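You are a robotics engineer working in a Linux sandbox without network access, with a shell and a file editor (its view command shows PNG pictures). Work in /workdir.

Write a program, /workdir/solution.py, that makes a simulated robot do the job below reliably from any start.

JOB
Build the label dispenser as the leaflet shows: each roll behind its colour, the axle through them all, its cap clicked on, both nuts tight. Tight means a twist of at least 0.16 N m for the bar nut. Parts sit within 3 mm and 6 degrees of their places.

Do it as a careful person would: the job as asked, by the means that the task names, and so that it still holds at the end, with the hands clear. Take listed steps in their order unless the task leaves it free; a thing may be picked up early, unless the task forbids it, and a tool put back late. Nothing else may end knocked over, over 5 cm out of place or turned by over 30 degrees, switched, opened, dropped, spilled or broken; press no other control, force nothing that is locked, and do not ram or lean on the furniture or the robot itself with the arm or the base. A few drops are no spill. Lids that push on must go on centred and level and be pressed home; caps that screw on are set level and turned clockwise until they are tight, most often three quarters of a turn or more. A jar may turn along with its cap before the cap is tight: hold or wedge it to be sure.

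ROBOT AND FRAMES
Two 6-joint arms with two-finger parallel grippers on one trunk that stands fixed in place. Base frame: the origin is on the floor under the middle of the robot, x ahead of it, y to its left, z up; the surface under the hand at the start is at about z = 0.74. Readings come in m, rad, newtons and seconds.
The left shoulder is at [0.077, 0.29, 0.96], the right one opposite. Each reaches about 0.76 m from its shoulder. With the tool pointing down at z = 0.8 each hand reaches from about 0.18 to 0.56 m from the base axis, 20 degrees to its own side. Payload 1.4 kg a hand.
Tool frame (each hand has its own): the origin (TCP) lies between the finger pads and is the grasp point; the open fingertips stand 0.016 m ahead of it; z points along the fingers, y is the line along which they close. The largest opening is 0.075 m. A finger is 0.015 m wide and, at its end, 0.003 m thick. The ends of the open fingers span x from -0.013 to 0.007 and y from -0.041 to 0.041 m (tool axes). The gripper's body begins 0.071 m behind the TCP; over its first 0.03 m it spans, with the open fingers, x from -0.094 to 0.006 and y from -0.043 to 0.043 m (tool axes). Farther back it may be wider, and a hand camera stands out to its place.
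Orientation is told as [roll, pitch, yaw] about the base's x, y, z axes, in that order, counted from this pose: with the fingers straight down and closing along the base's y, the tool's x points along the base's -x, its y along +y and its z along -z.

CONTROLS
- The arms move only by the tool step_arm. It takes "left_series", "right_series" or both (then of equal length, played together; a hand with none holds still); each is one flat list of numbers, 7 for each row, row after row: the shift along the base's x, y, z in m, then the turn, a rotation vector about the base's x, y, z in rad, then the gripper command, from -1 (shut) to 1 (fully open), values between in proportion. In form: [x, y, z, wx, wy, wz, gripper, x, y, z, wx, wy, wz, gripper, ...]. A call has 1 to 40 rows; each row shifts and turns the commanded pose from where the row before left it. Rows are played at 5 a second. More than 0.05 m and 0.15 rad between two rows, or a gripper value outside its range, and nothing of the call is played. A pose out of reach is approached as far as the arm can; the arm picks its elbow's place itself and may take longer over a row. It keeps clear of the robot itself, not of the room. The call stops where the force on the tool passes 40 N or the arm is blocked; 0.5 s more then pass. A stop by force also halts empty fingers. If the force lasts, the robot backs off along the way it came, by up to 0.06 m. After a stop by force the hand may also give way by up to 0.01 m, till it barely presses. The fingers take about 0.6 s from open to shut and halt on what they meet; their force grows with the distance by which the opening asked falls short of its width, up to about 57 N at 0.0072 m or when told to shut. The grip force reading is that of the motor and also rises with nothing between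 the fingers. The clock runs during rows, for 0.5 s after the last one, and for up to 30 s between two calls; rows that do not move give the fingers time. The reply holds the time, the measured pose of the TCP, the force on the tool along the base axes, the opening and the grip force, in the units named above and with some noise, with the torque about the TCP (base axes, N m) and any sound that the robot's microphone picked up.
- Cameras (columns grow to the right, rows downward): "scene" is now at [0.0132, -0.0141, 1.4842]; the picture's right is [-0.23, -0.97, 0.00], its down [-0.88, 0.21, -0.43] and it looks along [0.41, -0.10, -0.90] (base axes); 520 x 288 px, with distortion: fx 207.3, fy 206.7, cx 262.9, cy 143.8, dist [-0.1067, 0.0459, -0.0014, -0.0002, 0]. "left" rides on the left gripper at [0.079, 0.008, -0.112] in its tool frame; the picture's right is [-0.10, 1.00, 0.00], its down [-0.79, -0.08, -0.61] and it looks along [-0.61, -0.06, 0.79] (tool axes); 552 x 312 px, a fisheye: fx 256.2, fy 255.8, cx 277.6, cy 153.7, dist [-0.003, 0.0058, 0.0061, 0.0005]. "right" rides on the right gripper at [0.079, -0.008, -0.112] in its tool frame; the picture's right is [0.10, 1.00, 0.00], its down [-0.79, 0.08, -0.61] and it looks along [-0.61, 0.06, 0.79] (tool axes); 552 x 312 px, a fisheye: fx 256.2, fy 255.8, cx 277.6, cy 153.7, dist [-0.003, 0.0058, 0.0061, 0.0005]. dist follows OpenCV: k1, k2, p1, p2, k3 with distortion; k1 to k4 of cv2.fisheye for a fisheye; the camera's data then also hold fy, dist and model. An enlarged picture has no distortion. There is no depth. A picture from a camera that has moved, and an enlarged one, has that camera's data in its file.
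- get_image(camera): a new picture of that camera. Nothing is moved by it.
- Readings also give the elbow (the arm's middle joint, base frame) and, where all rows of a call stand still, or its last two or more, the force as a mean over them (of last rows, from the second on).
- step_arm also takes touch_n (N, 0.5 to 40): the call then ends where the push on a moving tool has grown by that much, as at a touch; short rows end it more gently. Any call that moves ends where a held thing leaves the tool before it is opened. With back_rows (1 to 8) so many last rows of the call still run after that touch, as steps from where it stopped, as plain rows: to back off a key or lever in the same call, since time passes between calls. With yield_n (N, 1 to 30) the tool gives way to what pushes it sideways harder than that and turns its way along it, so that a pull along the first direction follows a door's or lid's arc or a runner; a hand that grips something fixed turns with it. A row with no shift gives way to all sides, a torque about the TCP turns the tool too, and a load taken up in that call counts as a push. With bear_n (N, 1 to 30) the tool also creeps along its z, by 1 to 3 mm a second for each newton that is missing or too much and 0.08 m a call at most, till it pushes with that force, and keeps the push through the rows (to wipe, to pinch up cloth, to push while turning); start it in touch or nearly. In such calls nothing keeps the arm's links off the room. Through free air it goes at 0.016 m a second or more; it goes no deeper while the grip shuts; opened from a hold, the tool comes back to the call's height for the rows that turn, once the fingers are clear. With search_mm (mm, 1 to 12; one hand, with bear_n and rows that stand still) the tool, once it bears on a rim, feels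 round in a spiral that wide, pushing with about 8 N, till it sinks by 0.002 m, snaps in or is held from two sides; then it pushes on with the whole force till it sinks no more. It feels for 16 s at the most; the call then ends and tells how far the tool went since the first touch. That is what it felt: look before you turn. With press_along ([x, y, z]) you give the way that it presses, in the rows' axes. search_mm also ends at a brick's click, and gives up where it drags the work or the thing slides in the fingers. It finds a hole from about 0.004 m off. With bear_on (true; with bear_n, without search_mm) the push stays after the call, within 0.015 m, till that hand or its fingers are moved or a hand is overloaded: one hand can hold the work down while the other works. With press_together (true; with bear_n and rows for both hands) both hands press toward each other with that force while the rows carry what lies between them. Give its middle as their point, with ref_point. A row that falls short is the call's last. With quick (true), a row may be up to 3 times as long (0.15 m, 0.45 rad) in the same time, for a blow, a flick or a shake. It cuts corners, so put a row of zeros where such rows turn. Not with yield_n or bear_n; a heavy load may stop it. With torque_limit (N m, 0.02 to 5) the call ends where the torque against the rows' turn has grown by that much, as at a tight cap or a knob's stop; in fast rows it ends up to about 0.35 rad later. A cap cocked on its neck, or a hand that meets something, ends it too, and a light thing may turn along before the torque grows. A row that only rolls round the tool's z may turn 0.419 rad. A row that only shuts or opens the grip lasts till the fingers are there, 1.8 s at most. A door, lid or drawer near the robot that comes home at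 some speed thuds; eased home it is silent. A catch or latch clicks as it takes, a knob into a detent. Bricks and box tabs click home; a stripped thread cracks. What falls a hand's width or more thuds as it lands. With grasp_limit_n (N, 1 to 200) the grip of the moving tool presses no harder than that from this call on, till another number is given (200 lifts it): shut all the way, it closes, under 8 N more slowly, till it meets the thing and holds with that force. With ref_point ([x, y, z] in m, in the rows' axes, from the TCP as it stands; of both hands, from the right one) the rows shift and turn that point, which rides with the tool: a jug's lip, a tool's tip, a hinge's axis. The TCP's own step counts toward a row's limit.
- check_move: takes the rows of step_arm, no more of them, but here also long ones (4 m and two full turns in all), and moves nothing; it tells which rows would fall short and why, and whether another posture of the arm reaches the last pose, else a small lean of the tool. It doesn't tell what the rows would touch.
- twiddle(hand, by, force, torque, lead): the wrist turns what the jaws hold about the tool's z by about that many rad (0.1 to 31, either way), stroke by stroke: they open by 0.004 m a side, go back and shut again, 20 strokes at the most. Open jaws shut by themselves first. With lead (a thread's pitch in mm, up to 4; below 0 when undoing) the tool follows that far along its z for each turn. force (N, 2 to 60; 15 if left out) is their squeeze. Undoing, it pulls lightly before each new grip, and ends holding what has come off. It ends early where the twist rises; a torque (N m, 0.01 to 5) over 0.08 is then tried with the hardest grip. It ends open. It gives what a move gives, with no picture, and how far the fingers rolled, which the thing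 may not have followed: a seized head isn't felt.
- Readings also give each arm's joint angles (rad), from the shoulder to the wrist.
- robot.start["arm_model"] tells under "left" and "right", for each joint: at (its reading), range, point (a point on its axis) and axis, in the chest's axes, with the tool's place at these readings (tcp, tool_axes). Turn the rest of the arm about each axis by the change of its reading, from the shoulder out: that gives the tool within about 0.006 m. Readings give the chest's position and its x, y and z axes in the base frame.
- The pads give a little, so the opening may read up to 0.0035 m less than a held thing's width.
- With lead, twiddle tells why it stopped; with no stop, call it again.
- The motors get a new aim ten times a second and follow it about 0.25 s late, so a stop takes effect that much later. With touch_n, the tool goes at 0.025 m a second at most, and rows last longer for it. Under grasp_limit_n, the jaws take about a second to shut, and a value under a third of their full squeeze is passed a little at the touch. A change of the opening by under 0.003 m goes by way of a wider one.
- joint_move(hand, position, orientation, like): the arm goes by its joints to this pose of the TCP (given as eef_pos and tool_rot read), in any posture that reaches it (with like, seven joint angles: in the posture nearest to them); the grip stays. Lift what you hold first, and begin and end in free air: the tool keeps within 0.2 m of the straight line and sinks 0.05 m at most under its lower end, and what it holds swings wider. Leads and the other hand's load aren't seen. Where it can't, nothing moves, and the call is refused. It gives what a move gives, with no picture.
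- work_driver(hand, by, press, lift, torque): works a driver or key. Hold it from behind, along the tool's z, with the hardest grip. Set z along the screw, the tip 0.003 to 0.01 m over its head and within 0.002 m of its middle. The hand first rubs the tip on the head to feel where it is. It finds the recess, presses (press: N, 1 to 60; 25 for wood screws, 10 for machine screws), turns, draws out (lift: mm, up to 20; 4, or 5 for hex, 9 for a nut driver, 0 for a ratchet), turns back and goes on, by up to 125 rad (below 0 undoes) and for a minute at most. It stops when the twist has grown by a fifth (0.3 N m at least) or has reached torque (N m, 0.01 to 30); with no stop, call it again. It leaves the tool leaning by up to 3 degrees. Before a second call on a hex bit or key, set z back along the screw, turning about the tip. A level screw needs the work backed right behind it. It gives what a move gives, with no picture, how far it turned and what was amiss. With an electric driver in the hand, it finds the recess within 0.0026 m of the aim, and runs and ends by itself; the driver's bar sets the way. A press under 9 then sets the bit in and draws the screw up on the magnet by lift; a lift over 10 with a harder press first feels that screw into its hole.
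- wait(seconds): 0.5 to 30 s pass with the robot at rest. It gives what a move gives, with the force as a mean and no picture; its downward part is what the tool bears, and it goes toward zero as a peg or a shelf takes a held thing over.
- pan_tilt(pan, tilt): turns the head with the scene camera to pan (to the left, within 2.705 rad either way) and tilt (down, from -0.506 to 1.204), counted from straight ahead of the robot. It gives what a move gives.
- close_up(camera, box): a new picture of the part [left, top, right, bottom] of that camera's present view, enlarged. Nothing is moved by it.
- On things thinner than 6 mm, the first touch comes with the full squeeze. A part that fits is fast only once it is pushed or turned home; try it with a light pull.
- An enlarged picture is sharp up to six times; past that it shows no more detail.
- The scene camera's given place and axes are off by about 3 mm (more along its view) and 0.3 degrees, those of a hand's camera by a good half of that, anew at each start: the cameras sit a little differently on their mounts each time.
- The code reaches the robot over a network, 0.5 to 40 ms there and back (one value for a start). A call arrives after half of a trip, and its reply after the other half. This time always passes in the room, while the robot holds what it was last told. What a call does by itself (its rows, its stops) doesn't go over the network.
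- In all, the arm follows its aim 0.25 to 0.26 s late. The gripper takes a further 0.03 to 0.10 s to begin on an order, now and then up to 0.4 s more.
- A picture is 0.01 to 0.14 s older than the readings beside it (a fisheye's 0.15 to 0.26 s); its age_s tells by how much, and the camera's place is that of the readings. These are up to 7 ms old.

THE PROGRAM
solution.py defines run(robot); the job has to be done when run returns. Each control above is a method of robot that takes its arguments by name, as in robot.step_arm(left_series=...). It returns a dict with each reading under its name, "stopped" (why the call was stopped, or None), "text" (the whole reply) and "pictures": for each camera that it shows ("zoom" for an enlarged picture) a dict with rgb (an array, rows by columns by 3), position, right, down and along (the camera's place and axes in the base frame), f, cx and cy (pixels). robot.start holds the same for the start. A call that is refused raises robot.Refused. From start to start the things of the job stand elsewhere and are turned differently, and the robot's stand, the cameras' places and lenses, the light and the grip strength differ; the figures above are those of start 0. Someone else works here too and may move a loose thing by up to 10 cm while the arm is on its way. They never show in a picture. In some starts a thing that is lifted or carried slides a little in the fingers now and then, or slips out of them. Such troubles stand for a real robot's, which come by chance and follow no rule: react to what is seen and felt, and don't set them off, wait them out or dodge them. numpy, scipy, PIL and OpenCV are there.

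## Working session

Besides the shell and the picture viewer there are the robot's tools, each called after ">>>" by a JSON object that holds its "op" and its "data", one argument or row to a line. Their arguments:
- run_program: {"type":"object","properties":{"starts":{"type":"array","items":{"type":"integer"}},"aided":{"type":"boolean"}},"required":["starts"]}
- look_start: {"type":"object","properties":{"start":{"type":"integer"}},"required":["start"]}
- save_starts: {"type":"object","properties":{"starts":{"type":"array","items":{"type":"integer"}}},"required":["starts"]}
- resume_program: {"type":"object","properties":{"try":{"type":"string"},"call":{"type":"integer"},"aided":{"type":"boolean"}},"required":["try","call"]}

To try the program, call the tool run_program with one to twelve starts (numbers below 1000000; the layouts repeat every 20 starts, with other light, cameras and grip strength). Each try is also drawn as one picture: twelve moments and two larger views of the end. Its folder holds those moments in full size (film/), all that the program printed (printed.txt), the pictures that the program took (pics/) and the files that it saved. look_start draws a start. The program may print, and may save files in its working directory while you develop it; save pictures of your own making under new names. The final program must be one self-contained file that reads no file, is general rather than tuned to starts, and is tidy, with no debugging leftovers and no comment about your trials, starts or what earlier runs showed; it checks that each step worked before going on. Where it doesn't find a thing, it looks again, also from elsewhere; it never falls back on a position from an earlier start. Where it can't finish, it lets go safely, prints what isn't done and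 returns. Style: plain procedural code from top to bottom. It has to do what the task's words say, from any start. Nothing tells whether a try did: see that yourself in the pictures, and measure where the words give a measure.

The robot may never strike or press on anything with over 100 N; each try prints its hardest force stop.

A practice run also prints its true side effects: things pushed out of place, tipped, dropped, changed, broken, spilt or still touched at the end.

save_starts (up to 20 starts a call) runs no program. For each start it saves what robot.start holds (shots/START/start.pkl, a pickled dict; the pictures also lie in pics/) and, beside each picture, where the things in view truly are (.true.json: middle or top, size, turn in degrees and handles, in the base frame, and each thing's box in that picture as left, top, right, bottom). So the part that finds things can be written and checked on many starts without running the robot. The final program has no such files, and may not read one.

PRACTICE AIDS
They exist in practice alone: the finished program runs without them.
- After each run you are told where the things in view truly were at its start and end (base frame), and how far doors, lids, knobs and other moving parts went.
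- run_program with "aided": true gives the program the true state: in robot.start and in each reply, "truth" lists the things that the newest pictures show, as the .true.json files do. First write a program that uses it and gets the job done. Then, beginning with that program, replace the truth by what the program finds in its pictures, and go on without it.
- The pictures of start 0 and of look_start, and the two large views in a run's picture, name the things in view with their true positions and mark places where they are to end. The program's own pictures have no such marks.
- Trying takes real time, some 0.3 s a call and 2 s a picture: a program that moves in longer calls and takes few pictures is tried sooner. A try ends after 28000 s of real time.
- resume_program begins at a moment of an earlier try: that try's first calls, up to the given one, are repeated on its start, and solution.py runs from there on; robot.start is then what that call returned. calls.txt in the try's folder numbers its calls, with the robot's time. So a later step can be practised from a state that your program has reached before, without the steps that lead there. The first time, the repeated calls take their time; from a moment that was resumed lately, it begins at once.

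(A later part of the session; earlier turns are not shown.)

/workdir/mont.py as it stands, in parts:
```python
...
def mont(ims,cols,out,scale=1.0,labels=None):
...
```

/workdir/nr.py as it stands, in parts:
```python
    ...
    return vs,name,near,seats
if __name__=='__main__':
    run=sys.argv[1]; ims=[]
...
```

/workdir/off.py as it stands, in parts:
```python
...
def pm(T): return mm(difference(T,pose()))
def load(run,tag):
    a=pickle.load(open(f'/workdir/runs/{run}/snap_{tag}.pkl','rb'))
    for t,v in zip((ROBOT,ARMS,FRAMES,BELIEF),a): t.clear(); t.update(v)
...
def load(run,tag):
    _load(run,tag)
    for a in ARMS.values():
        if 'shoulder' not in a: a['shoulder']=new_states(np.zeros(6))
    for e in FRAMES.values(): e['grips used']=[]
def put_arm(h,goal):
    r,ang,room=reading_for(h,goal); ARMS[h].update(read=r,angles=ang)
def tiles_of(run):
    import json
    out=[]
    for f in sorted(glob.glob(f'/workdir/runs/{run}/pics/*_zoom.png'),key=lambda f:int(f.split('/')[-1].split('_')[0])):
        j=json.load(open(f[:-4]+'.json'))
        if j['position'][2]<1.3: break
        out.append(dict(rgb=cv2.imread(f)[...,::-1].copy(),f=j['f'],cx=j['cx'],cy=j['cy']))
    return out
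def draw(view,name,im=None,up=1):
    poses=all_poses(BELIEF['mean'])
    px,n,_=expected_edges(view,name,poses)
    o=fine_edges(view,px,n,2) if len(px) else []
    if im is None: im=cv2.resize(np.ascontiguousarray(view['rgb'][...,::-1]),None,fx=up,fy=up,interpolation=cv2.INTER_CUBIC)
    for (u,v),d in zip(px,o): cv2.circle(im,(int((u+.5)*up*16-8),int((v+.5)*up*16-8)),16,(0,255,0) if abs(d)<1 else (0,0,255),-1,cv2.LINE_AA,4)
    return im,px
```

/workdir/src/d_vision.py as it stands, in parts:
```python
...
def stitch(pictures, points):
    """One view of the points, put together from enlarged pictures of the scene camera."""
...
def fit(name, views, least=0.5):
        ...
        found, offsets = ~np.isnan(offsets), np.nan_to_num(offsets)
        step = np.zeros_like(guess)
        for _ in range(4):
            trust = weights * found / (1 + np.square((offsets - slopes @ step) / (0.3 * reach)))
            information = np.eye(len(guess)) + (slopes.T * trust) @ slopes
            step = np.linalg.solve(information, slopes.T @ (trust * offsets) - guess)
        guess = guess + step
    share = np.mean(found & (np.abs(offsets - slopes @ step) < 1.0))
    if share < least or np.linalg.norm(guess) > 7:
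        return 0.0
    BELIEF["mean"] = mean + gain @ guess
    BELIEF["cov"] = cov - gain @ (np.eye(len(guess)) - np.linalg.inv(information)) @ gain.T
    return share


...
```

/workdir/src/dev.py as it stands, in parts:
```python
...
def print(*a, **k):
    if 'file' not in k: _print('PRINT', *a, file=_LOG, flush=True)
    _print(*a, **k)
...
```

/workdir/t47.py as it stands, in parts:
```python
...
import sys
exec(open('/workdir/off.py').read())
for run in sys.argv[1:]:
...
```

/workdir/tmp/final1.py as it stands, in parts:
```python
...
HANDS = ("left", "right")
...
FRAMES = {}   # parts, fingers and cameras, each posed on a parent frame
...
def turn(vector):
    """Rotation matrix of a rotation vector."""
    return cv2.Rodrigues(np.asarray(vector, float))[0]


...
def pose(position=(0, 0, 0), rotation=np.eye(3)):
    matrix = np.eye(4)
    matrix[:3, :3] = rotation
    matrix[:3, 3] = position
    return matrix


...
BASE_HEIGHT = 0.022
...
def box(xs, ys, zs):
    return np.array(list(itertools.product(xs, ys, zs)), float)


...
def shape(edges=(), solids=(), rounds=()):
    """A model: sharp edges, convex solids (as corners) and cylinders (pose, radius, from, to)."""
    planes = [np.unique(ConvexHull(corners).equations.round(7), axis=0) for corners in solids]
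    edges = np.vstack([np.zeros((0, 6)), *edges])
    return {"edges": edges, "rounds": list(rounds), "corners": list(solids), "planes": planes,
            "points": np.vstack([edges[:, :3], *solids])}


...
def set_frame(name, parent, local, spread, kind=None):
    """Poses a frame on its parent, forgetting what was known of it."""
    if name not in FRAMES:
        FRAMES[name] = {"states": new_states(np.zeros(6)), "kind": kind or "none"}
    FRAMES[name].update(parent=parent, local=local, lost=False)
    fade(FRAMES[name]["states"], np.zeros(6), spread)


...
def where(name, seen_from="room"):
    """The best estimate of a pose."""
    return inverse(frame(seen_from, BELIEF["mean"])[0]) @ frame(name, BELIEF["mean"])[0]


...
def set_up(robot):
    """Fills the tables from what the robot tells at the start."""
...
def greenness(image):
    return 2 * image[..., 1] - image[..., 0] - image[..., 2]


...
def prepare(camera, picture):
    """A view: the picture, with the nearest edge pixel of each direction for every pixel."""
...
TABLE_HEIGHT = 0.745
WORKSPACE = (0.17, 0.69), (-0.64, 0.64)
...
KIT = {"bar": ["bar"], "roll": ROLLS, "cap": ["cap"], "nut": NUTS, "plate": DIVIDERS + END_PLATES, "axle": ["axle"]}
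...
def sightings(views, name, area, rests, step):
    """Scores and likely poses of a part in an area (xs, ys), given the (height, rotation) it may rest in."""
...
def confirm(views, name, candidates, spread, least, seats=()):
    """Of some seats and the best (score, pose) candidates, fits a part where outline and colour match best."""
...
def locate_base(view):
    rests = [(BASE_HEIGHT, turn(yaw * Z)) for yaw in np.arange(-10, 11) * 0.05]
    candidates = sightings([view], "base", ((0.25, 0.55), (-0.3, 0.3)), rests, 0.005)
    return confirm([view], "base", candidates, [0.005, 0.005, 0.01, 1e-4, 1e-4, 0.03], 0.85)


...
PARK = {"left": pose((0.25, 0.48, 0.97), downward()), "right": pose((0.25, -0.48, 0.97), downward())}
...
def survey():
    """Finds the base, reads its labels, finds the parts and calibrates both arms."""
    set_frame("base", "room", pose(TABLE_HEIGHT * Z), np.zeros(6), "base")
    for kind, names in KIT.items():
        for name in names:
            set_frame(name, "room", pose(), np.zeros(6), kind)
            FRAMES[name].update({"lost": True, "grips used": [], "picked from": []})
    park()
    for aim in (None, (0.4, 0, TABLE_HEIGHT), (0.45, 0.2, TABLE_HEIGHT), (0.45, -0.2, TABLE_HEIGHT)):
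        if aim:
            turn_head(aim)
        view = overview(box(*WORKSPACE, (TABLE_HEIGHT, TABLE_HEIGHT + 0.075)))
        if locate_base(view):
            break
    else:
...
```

```bash
cd /workdir; cat > sv.py <<'E'
# replay the base search of a final-build run on its first tiles
import sys,json
exec(open('/workdir/off.py').read())
src=open('/workdir/src/d_vision.py').read()
a='    if share < least or np.linalg.norm(guess) > 7:\n'
exec(src.replace(a,'    FRAMES[name]["match"] = (share, len(found), np.linalg.norm(guess))\n'+a))
_fit=fit
def fit(name,views,*a):
    p=where(name); r=_fit(name,views,*a)
    if VERB: print('   fit',name,np.round(FRAMES[name].get('match',0),2),'from',pm(p),'to',pm(where(name)))
    return r
VERB=True
class R: pass
def begin(run,start):
    r=R(); r.start=pickle.load(open(f'/workdir/shots/{start}/start.pkl','rb')); set_up(r)
    set_frame("base", "room", pose(TABLE_HEIGHT * Z), np.zeros(6), "base")
    for kind, names in KIT.items():
        for name in names:
            set_frame(name, "room", pose(), np.zeros(6), kind)
            FRAMES[name].update({"lost": True, "grips used": [], "picked from": []})
    for h in HANDS: put_arm(h,PARK[h])
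    tiles=[]
    for f in sorted(glob.glob(f'/workdir/runs/{run}/pics/*_*.png'))[3:]:
        j=json.load(open(f[:-4]+'.json'))
        if j['position'][2]<1.3 or 'zoom' not in f: break
        tiles.append(dict(rgb=cv2.imread(f)[...,::-1].copy(),f=j['f'],cx=j['cx'],cy=j['cy']))
    return stitch(tiles,box(*WORKSPACE,(TABLE_HEIGHT,TABLE_HEIGHT+0.075)))
if __name__=='__main__':
    for s in sys.argv[1:]:
        view=begin(f'032_start{s}',s)
        print(s,locate_base(view),pm(where('base')))
        if FRAMES['base']['lost']:
            rests = [(BASE_HEIGHT, turn(yaw * Z)) for yaw in np.arange(-10, 11) * 0.05]
            c = sightings([view], "base", ((0.25, 0.55), (-0.3, 0.3)), rests, 0.005)
            confirm([view], "base", c, [0.005, 0.005, 0.01, 1e-4, 1e-4, 0.03], 0.5)
        im,px=draw(view,'base',up=3)
        lo=(px.min(0)*3-60).astype(int).clip(0); hi=(px.max(0)*3+60).astype(int)
        cv2.imwrite(f'/workdir/tmp/sv{s}.png',im[lo[1]:hi[1],lo[0]:hi[0]])
E
OMP_NUM_THREADS=1 python sv.py 121 131
```

```text
   fit base [  0.58 468.     1.83] from [335.   -95.   767.     0.     0.    -2.86] to [335.   -95.   767.     0.     0.    -2.86]
   fit base [  0.58 467.     0.72] from [340. -95. 767.   0.   0.   0.] to [340. -95. 767.   0.   0.   0.]
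   fit base [  0.41 474.     1.79] from [340.   -30.   767.     0.     0.    -2.86] to [340.   -30.   767.     0.     0.    -2.86]
   fit base [  0.47 464.     1.8 ] from [340.   -65.   767.     0.     0.    -2.86] to [340.   -65.   767.     0.     0.    -2.86]
   fit base [  0.41 470.     0.77] from [340. -25. 767.   0.   0.   0.] to [340. -25. 767.   0.   0.   0.]
   fit base [  0.31 481.     1.82] from [335.    75.   767.     0.     0.    -2.86] to [335.    75.   767.     0.     0.    -2.86]
   fit base [  0.32 472.     1.15] from [340.     5.   767.     0.     0.    -2.86] to [340.     5.   767.     0.     0.    -2.86]
   fit base [  0.32 468.     1.94] from [335.    35.   767.     0.     0.    -2.86] to [335.    35.   767.     0.     0.    -2.86]
   fit base [  0.41 471.     1.63] from [335.   -30.   767.     0.     0.     2.86] to [335.   -30.   767.     0.     0.     2.86]
   fit base [  0.23 488.     1.05] from [310.   195.   767.     0.     0.     2.86] to [310.   195.   767.     0.     0.     2.86]
121 False [310.   195.   767.     0.     0.     2.86]
   fit base [  0.58 467.     0.72] from [340. -95. 767.   0.   0.   0.] to [338.58 -95.84 771.95   0.    -0.     0.14]
   fit base [  0.58 468.     1.83] from [335.   -95.   767.     0.     0.    -2.86] to [336.08 -95.9  772.02  -0.    -0.     0.  ]
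   fit base [  0.48 465.     1.81] from [335.   -65.   767.     0.     0.    -2.86] to [335.   -65.   767.     0.     0.    -2.86]
   fit base [  0.41 471.     0.59] from [340. -30. 767.   0.   0.   0.] to [340. -30. 767.   0.   0.   0.]
   fit base [  0.48 467.     0.72] from [340. -60. 767.   0.   0.   0.] to [340. -60. 767.   0.   0.   0.]
   fit base [  0.37 472.     1.41] from [340.   -25.   767.     0.     0.    -2.86] to [340.   -25.   767.     0.     0.    -2.86]
   fit base [  0.35 473.     0.58] from [340.   5. 767.   0.   0.   0.] to [340.   5. 767.   0.   0.   0.]
   fit base [  0.48 471.     3.32] from [330.   -65.   767.     0.     0.     5.73] to [330.   -65.   767.     0.     0.     5.73]
   fit base [  0.35 461.     1.54] from [ 340.   -165.    767.      0.      0.      2.86] to [ 340.   -165.    767.      0.      0.      2.86]
   fit base [  0.27 462.     1.54] from [340.  35. 767.   0.   0.   0.] to [340.  35. 767.   0.   0.   0.]
   fit base [  0.58 467.     0.26] from [338.58 -95.84 771.95   0.    -0.     0.14] to [337.84 -96.24 773.09   0.    -0.     0.15]
   fit base [  0.99 457.     0.47] from [ 325. -150.  767.    0.    0.    0.] to [ 325.21 -151.46  765.9     0.     -0.     -0.36]
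   fit base [  0.68 452.     0.32] from [ 325. -185.  767.    0.    0.    0.] to [ 325. -185.  767.    0.    0.    0.]
   fit base [  0.75 457.     0.4 ] from [ 325. -120.  767.    0.    0.    0.] to [ 325. -120.  767.    0.    0.    0.]
   fit base [  0.99 457.     3.16] from [ 320.   -155.    767.      0.      0.     -5.73] to [ 322.67 -153.96  765.91   -0.     -0.     -0.6 ]
   fit base [  0.69 454.     1.94] from [ 325.   -190.    767.      0.      0.      2.86] to [ 325.   -190.    767.      0.      0.      2.86]
   fit base [  0.67 465.     0.31] from [325. -85. 767.   0.   0.   0.] to [325. -85. 767.   0.   0.   0.]
   fit base [  0.74 458.     3.13] from [ 320.   -120.    767.      0.      0.     -5.73] to [ 320.   -120.    767.      0.      0.     -5.73]
   fit base [  0.75 456.     1.93] from [ 325.   -115.    767.      0.      0.      2.86] to [ 325.   -115.    767.      0.      0.      2.86]
   fit base [  0.61 453.     0.24] from [ 325. -220.  767.    0.    0.    0.] to [ 325. -220.  767.    0.    0.    0.]
   fit base [  0.69 451.     3.14] from [ 320.   -190.    767.      0.      0.     -5.73] to [ 320.   -190.    767.      0.      0.     -5.73]
   fit base [  0.99 456.     0.54] from [ 322.67 -153.96  765.91   -0.     -0.     -0.6 ] to [ 324.09 -153.35  765.76    0.     -0.     -0.4 ]
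131 True [ 324.09 -153.35  765.76    0.     -0.     -0.4 ]
```

View /workdir/tmp/sv121.png

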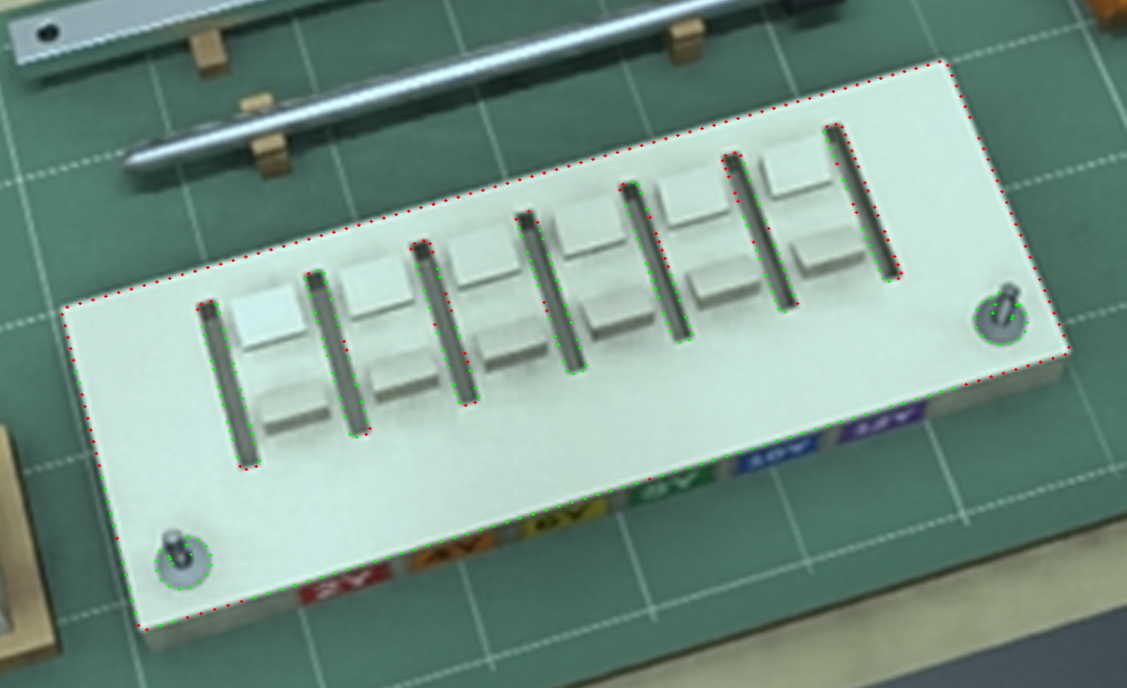

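```bash
cd /workdir; cat mont.py; python - <<'E'
import cv2,numpy as np
ims=[cv2.imread(f'runs/032_start131/pics/{n:03d}_zoom.png') for n in (22,24,27,29,31,34)]
print([i.shape for i in ims])
ims=[cv2.resize(i,(640,int(640*i.shape[0]/i.shape[1]))) for i in ims]
h=max(i.shape[0] for i in ims)
ims=[np.pad(i,((0,h-i.shape[0]),(0,0),(0,0))) for i in ims]
cv2.imwrite('tmp/m.png',np.vstack([np.hstack(ims[:3]),np.hstack(ims[3:])]))
E
```

```text
import sys,cv2,numpy as np,glob
def mont(ims,cols,out,scale=1.0,labels=None):
    ims=[cv2.resize(i,None,fx=scale,fy=scale,interpolation=cv2.INTER_CUBIC if scale>1 else cv2.INTER_AREA) if scale!=1 else i.copy() for i in ims]
    h=max(i.shape[0] for i in ims);w=max(i.shape[1] for i in ims)
    rows=(len(ims)+cols-1)//cols
    M=np.zeros((rows*h,cols*w,3),np.uint8)
    for k,i in enumerate(ims):
        if labels: cv2.putText(i,str(labels[k]),(3,14),0,0.5,(0,255,255),1,cv2.LINE_AA)
        M[k//cols*h:k//cols*h+i.shape[0],k%cols*w:k%cols*w+i.shape[1]]=i
    cv2.imwrite(out,M)
if __name__=='__main__':
    # mont.py run cols scale idx...
    run=glob.glob(f'/workdir/runs/{sys.argv[1]}_*')[0]
    fs=sorted(glob.glob(run+'/pics/*.png'),key=lambda f:(int(f.split('/')[-1].split('_')[0]),f))
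    sel=[]
    for a in sys.argv[4:]:
        if ':' in a:
            p=[int(x) if x else None for x in a.split(':')]; sel+=fs[slice(*p)]
        else: sel.append(fs[int(a)])
    mont([cv2.imread(f) for f in sel],int(sys.argv[2]),'/workdir/tmp/m.png',float(sys.argv[3]),[f"{fs.index(f)} {f.split('/')[-1]}" for f in sel])
    print(len(fs))
[(552, 552, 3), (552, 552, 3), (552, 552, 3), (552, 552, 3), (552, 552, 3), (552, 552, 3)]
```

View /workdir/tmp/m.png

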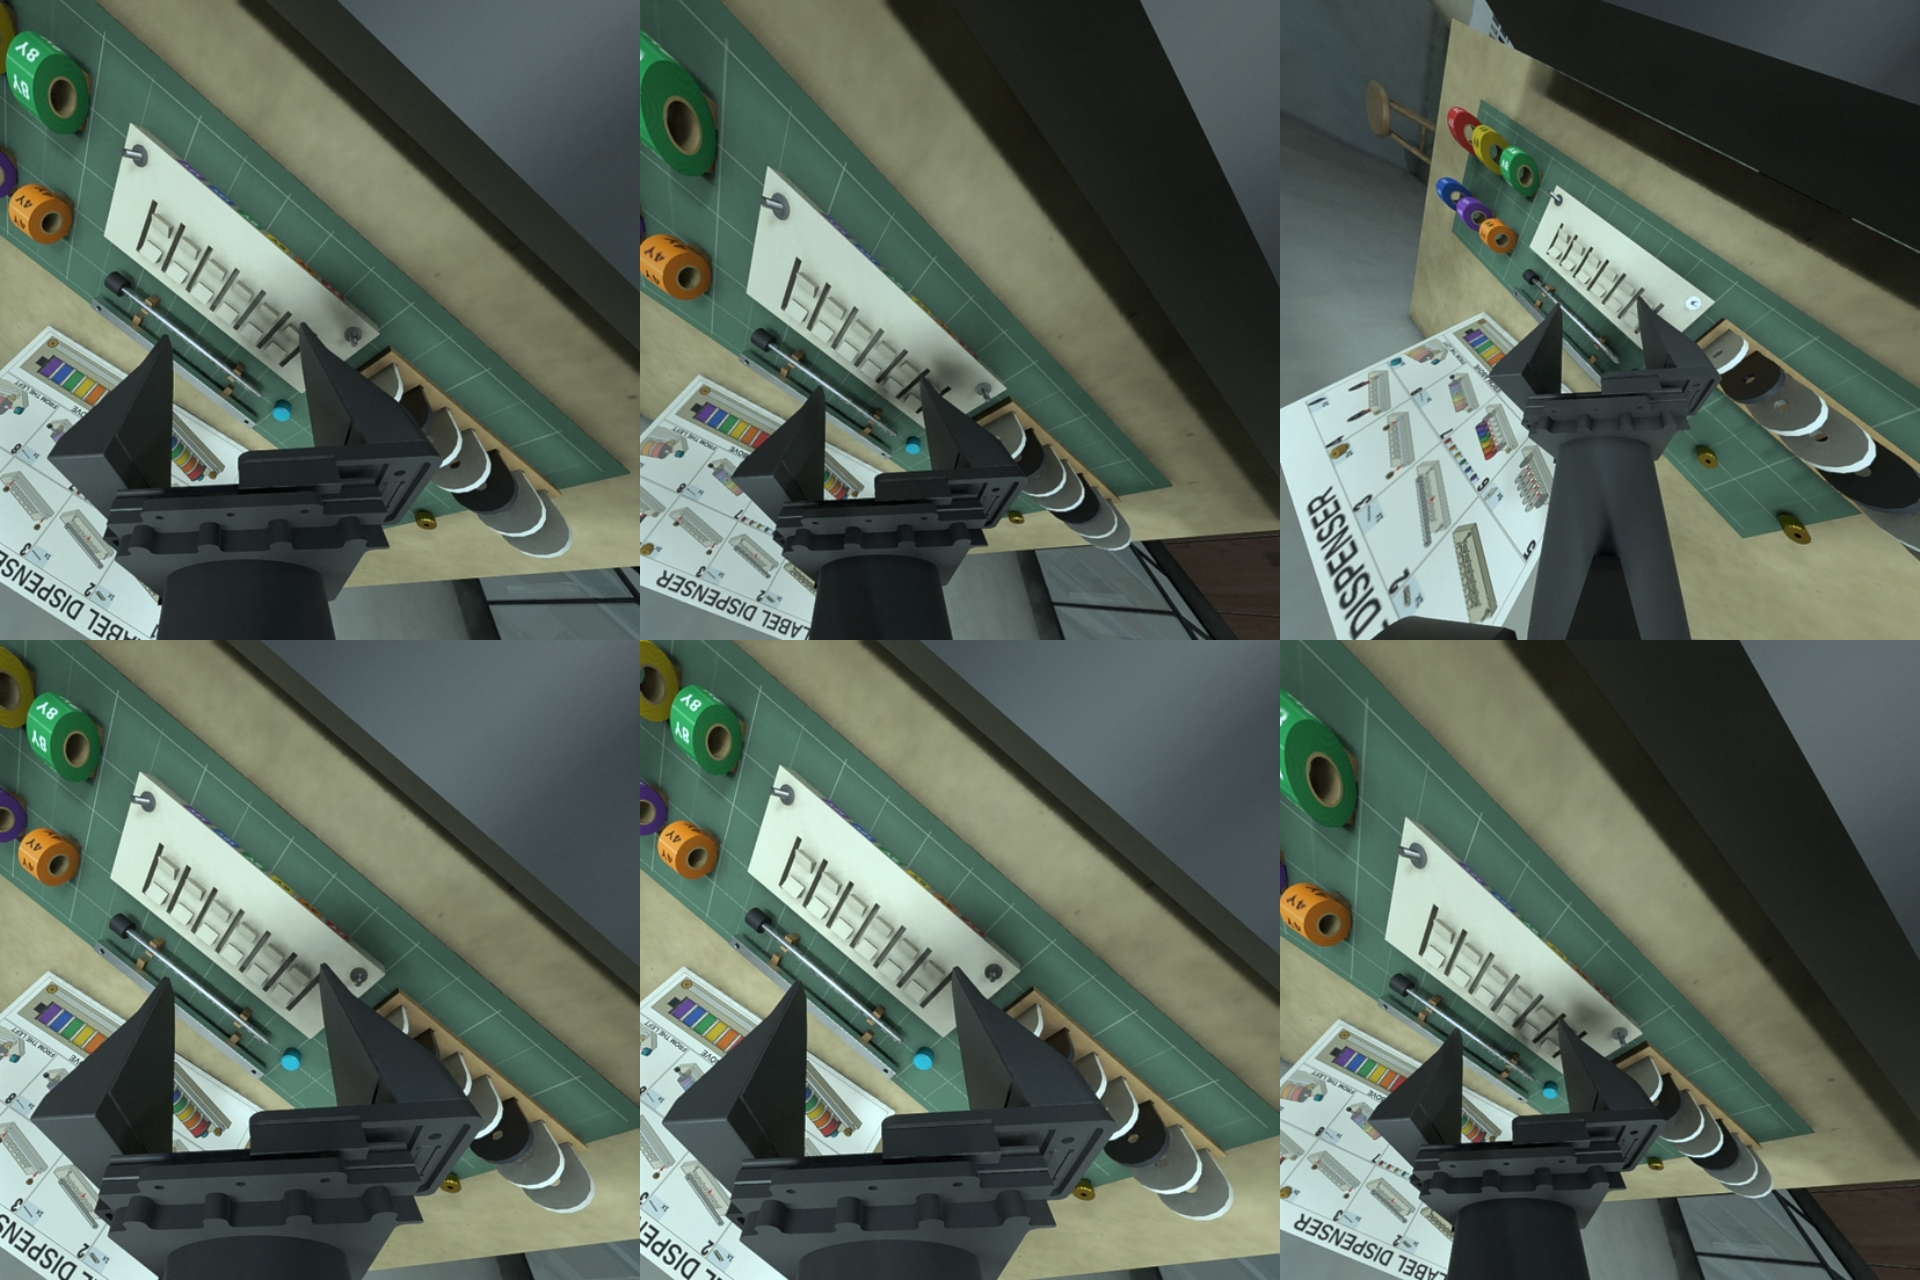

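```bash
cd /workdir; cat > t48.py <<'E'
import sys; sys.argv=sys.argv[:1]
exec(open('sv.py').read().split("if __name__")[0])
view=begin('032_start121',121)
im=view['rgb'][...,::-1].copy(); im[view['mat']]=(im[view['mat']]*0.5+(128,0,128)).astype(np.uint8)
print(im.shape)
img=np.log(view['rgb'].astype(np.float32)+30); g=greenness(cv2.medianBlur(img,5))
a=cv2.resize(im,None,fx=0.7,fy=0.7)
b=cv2.resize(np.uint8(np.clip(g*400+60,0,255)),None,fx=0.7,fy=0.7)
p=dict(rgb=cv2.imread('runs/032_start131/pics/022_zoom.png')[...,::-1].copy(),f=300,cx=0,cy=0)
v=prepare('left',p); c=v['rgb'][...,::-1].copy(); c[v['mat']]=(c[v['mat']]*0.5+(128,0,128)).astype(np.uint8)
mont([a,cv2.cvtColor(b,cv2.COLOR_GRAY2BGR),c],2,'tmp/m.png')
E
OMP_NUM_THREADS=1 python t48.py
```

```text
(897, 1613, 3)
```

View /workdir/tmp/m.png

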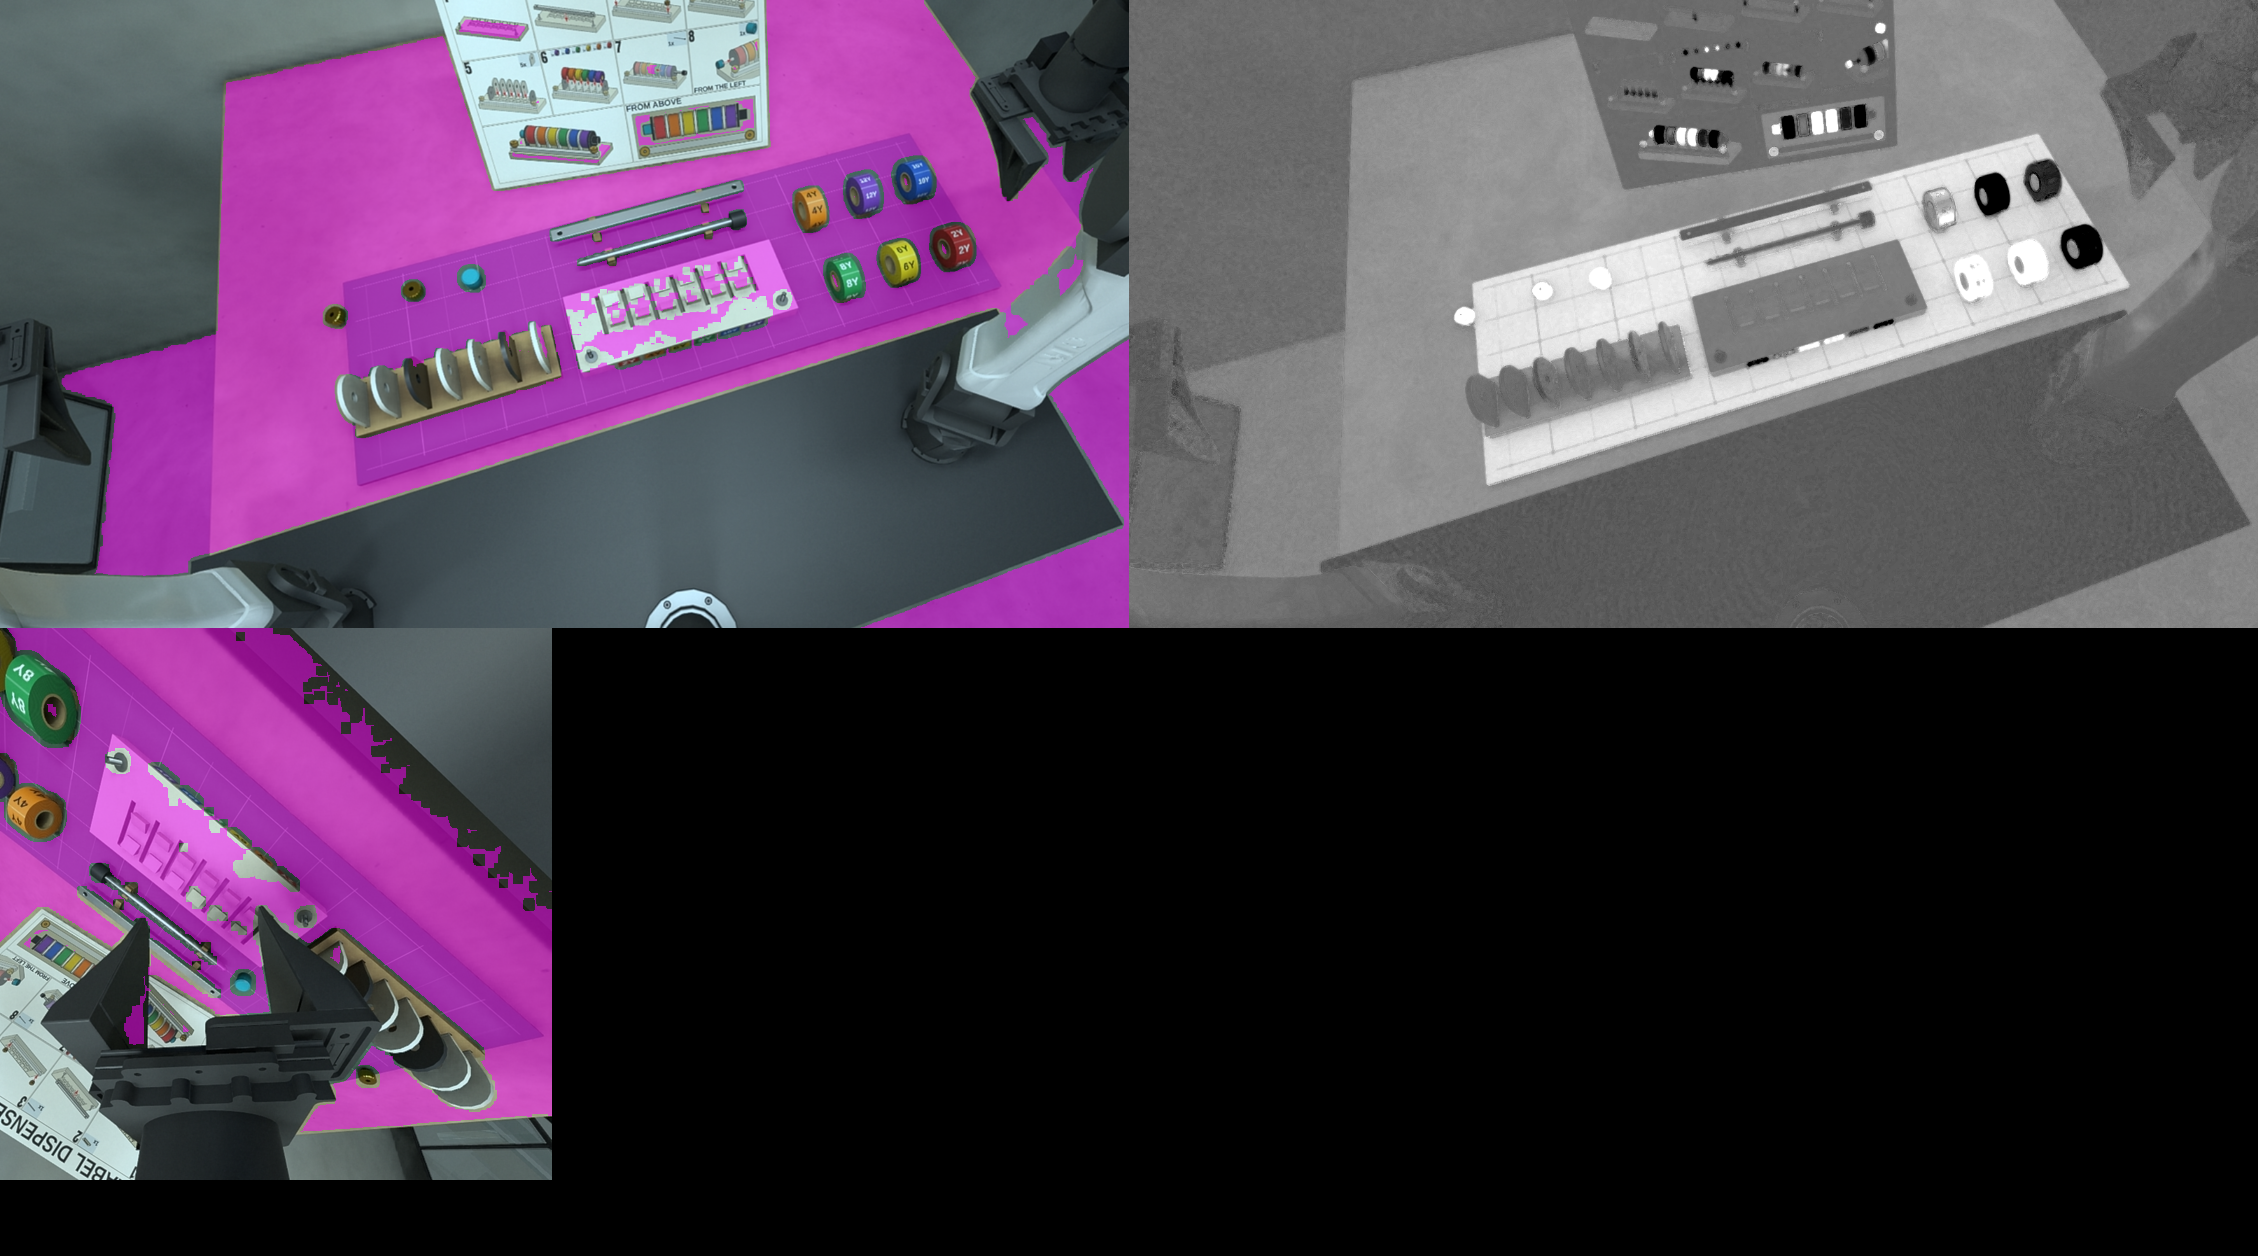

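>>> {"op": "save_starts", "data": {
  "starts": [300,301,302,303,304,305,306,307,308,309,310,311,312,313,314,315,316,317,318,319]
}}

```text
shots/300: start.pkl, pics/000_scene.true.json, pics/000_right.true.json, pics/000_left.true.json
shots/301: start.pkl, pics/000_scene.true.json, pics/000_right.true.json, pics/000_left.true.json
shots/302: start.pkl, pics/000_scene.true.json, pics/000_right.true.json, pics/000_left.true.json
shots/303: start.pkl, pics/000_scene.true.json, pics/000_right.true.json, pics/000_left.true.json
shots/304: start.pkl, pics/000_scene.true.json, pics/000_right.true.json, pics/000_left.true.json
shots/305: start.pkl, pics/000_scene.true.json, pics/000_right.true.json, pics/000_left.true.json
shots/306: start.pkl, pics/000_scene.true.json, pics/000_right.true.json, pics/000_left.true.json
shots/307: start.pkl, pics/000_scene.true.json, pics/000_right.true.json, pics/000_left.true.json
shots/308: start.pkl, pics/000_scene.true.json, pics/000_right.true.json, pics/000_left.true.json
shots/309: start.pkl, pics/000_scene.true.json, pics/000_right.true.json, pics/000_left.true.json
shots/310: start.pkl, pics/000_scene.true.json, pics/000_right.true.json, pics/000_left.true.json
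shots/311: start.pkl, pics/000_scene.true.json, pics/000_right.true.json, pics/000_left.true.json
shots/312: start.pkl, pics/000_scene.true.json, pics/000_right.true.json, pics/000_left.true.json
shots/313: start.pkl, pics/000_scene.true.json, pics/000_right.true.json, pics/000_left.true.json
shots/314: start.pkl, pics/000_scene.true.json, pics/000_right.true.json, pics/000_left.true.json
shots/315: start.pkl, pics/000_scene.true.json, pics/000_right.true.json, pics/000_left.true.json
shots/316: start.pkl, pics/000_scene.true.json, pics/000_right.true.json, pics/000_left.true.json
shots/317: start.pkl, pics/000_scene.true.json, pics/000_right.true.json, pics/000_left.true.json
shots/318: start.pkl, pics/000_scene.true.json, pics/000_right.true.json, pics/000_left.true.json
shots/319: start.pkl, pics/000_scene.true.json, pics/000_right.true.json, pics/000_left.true.json
```

>>> {"op": "save_starts", "data": {
  "starts": [320,321,322,323,324,325,326,327,328,329,330,331,332,333,334,335,336,337,338,339]
}}

```text
shots/320: start.pkl, pics/000_scene.true.json, pics/000_right.true.json, pics/000_left.true.json
shots/321: start.pkl, pics/000_scene.true.json, pics/000_right.true.json, pics/000_left.true.json
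shots/322: start.pkl, pics/000_scene.true.json, pics/000_right.true.json, pics/000_left.true.json
shots/323: start.pkl, pics/000_scene.true.json, pics/000_right.true.json, pics/000_left.true.json
shots/324: start.pkl, pics/000_scene.true.json, pics/000_right.true.json, pics/000_left.true.json
shots/325: start.pkl, pics/000_scene.true.json, pics/000_right.true.json, pics/000_left.true.json
shots/326: start.pkl, pics/000_scene.true.json, pics/000_right.true.json, pics/000_left.true.json
shots/327: start.pkl, pics/000_scene.true.json, pics/000_right.true.json, pics/000_left.true.json
shots/328: start.pkl, pics/000_scene.true.json, pics/000_right.true.json, pics/000_left.true.json
shots/329: start.pkl, pics/000_scene.true.json, pics/000_right.true.json, pics/000_left.true.json
shots/330: start.pkl, pics/000_scene.true.json, pics/000_right.true.json, pics/000_left.true.json
shots/331: start.pkl, pics/000_scene.true.json, pics/000_right.true.json, pics/000_left.true.json
shots/332: start.pkl, pics/000_scene.true.json, pics/000_right.true.json, pics/000_left.true.json
shots/333: start.pkl, pics/000_scene.true.json, pics/000_right.true.json, pics/000_left.true.json
shots/334: start.pkl, pics/000_scene.true.json, pics/000_right.true.json, pics/000_left.true.json
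shots/335: start.pkl, pics/000_scene.true.json, pics/000_right.true.json, pics/000_left.true.json
shots/336: start.pkl, pics/000_scene.true.json, pics/000_right.true.json, pics/000_left.true.json
shots/337: start.pkl, pics/000_scene.true.json, pics/000_right.true.json, pics/000_left.true.json
shots/338: start.pkl, pics/000_scene.true.json, pics/000_right.true.json, pics/000_left.true.json
shots/339: start.pkl, pics/000_scene.true.json, pics/000_right.true.json, pics/000_left.true.json
```

```bash
cd /workdir
python - <<'E'
import cv2,numpy as np
from mont import mont
ims=[];lab=[]
for s in list(range(300,310))+[121,131]:
    for c in ('scene','left','right'):
        ims.append(cv2.resize(cv2.imread(f'shots/{s}/pics/000_{c}.png'),(330,186),interpolation=cv2.INTER_AREA)); lab.append(f'{s}')
mont(ims,6,'tmp/m.png',1,lab)
E
```

```text
(no output)
```

View /workdir/tmp/m.png

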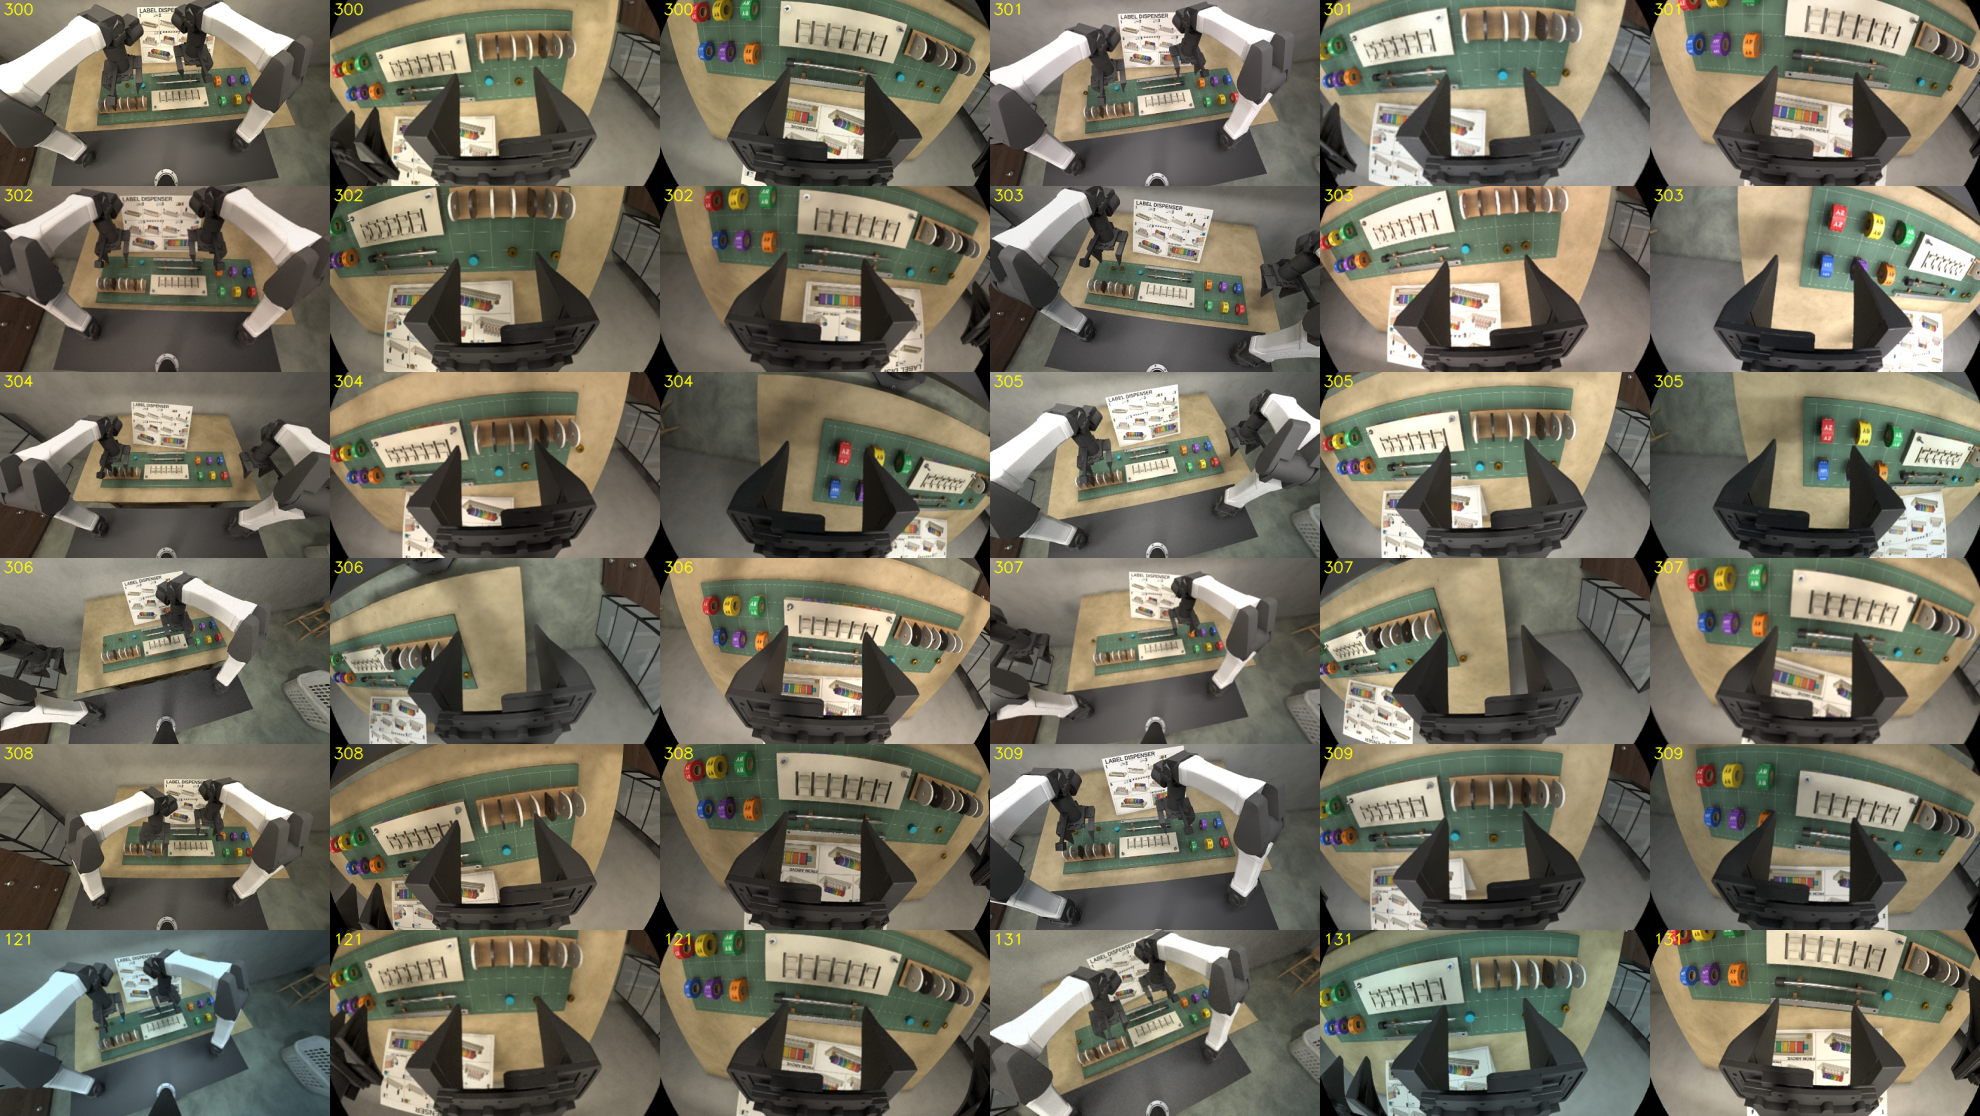

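```bash
cd /workdir; cat > wb.py <<'E'
import cv2,numpy as np,glob,json,pickle,os
import matplotlib; matplotlib.use('Agg')
E
python -c "import matplotlib" ; cat > wb.py <<'E'
import cv2,numpy as np,glob,json,pickle,os
np.set_printoptions(precision=2,suppress=True,linewidth=200)
def chroma(rgb):
    l=np.log(rgb.astype(np.float32)+1); return np.stack([2*l[...,1]-l[...,0]-l[...,2],l[...,0]-l[...,2]],-1)
def proj(j,P):
    P=np.array(P)-j['position']; c=np.stack([P@j['right'],P@j['down'],P@j['along']],-1)
    r=np.hypot(c[...,0],c[...,1])
    if j.get('model')=='fisheye': b=np.arctan2(r,c[...,2])
    else: s=r/c[...,2]; b=s*(1+j['dist'][0]*s**2+j['dist'][1]*s**4)
    return c[...,:2]*(j['f']*b/r)[...,None]+(j['cx'],j['cy'])
rows=[]
for d in sorted(glob.glob('shots/*')):
    s=pickle.load(open(d+'/start.pkl','rb'))
    for c in ('scene','left','right'):
        p=s['pictures'][c]; rgb=cv2.medianBlur(p['rgb'],3); ch=chroma(rgb); v=rgb.max(2); ok=(v>25)&(v<245)
        med=np.median(ch[ok],0)
        # mode
        q=np.percentile(ch[ok],(10,25,50),axis=0)
        g=ch[...,0]
        mat=ok&(g>med[0]+0.25)&(g<med[0]+0.65)&(np.abs(ch[...,1]-med[1]+0.2)<0.3)
        grip=np.median(ch[240:290,200:350].reshape(-1,2),0) if c!='scene' else np.median(ch[225:260,200:330].reshape(-1,2),0)
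        rows.append((os.path.basename(d),c,*med,*grip,*np.median(ch[mat],0),*q[1],mat.mean()))
for c in ('scene','left','right'):
    A=np.array([r[2:] for r in rows if r[1]==c],float)
    print(c,len(A)); print(np.percentile(A,(0,5,25,50,75,95,100),axis=0))
    print(' std of (median-grip),(mat-grip),(mat-median),(q25-grip)',(A[:,0:2]-A[:,2:4]).std(0),(A[:,4:6]-A[:,2:4]).std(0),(A[:,4:6]-A[:,:2]).std(0),(A[:,6:8]-A[:,2:4]).std(0),'means',(A[:,0:2]-A[:,2:4]).mean(0),(A[:,4:6]-A[:,2:4]).mean(0))
for r in rows:
    if r[0] in('121','131','305'): print(r[0],r[1],np.array(r[2:]))
E
python wb.py
```

```text
scene 62
[[-0.01 -0.19 -0.05 -0.22  0.36 -0.28 -0.05 -0.22  0.03]
 [ 0.01  0.   -0.04 -0.06  0.38 -0.1  -0.02 -0.04  0.03]
 [ 0.03  0.06 -0.02  0.    0.4  -0.04 -0.01  0.02  0.04]
 [ 0.05  0.1   0.    0.05  0.41  0.    0.01  0.07  0.05]
 [ 0.06  0.16  0.02  0.1   0.43  0.05  0.03  0.11  0.06]
 [ 0.1   0.23  0.06  0.18  0.47  0.12  0.08  0.18  0.07]
 [ 0.16  0.25  0.14  0.38  0.52  0.16  0.12  0.2   0.08]]
 std of (median-grip),(mat-grip),(mat-median),(q25-grip) [0.02 0.04] [0.02 0.04] [0.01 0.01] [0.02 0.04] means [0.05 0.05] [ 0.42 -0.05]
left 62
[[ 0.02 -0.09 -0.03 -0.14  0.35 -0.23 -0.02 -0.17  0.04]
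 [ 0.05  0.03 -0.02  0.    0.38 -0.1   0.   -0.01  0.05]
 [ 0.08  0.08  0.01  0.05  0.41 -0.05  0.03  0.04  0.13]
 [ 0.1   0.14  0.03  0.11  0.42  0.    0.05  0.09  0.15]
 [ 0.13  0.18  0.04  0.16  0.44  0.05  0.06  0.13  0.17]
 [ 0.14  0.22  0.07  0.22  0.47  0.09  0.08  0.17  0.19]
 [ 0.21  0.25  0.13  0.26  0.54  0.11  0.15  0.2   0.19]]
 std of (median-grip),(mat-grip),(mat-median),(q25-grip) [0.02 0.01] [0.01 0.02] [0.01 0.01] [0.01 0.01] means [0.08 0.03] [ 0.4  -0.11]
right 62
[[ 0.03 -0.01 -0.03 -0.06  0.36 -0.12 -0.02 -0.06  0.08]
 [ 0.06  0.04 -0.02 -0.03  0.37 -0.09  0.   -0.03  0.09]
 [ 0.09  0.11  0.01  0.05  0.41 -0.02  0.03  0.04  0.12]
 [ 0.12  0.14  0.03  0.1   0.43  0.01  0.05  0.09  0.16]
 [ 0.14  0.18  0.04  0.13  0.44  0.04  0.07  0.11  0.18]
 [ 0.17  0.21  0.08  0.17  0.47  0.08  0.09  0.18  0.19]
 [ 0.19  0.26  0.11  0.25  0.49  0.13  0.1   0.22  0.2 ]]
 std of (median-grip),(mat-grip),(mat-median),(q25-grip) [0.02 0.02] [0.02 0.02] [0.02 0.01] [0.01 0.02] means [0.09 0.05] [ 0.4  -0.08]
121 scene [ 0.16 -0.19  0.11 -0.22  0.52 -0.28  0.12 -0.22  0.04]
121 left [0.11 0.22 0.06 0.2  0.45 0.08 0.07 0.17 0.15]
121 right [0.13 0.17 0.06 0.14 0.46 0.04 0.07 0.11 0.18]
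131 scene [0.09 0.1  0.03 0.04 0.45 0.   0.05 0.06 0.05]
131 left [ 0.21 -0.09  0.13 -0.14  0.54 -0.23  0.15 -0.17  0.19]
131 right [0.1  0.17 0.03 0.13 0.44 0.04 0.06 0.11 0.18]
305 scene [ 0.06  0.06  0.    0.02  0.42 -0.03  0.02  0.02  0.05]
305 left [ 0.11  0.08  0.02  0.04  0.42 -0.04  0.04  0.03  0.14]
305 right [ 0.16  0.03  0.09 -0.04  0.46 -0.1   0.09 -0.03  0.11]Traceback (most recent call last):
  File "<string>", line 1, in <module>
    import matplotlib
ModuleNotFoundError: No module named 'matplotlib'
```

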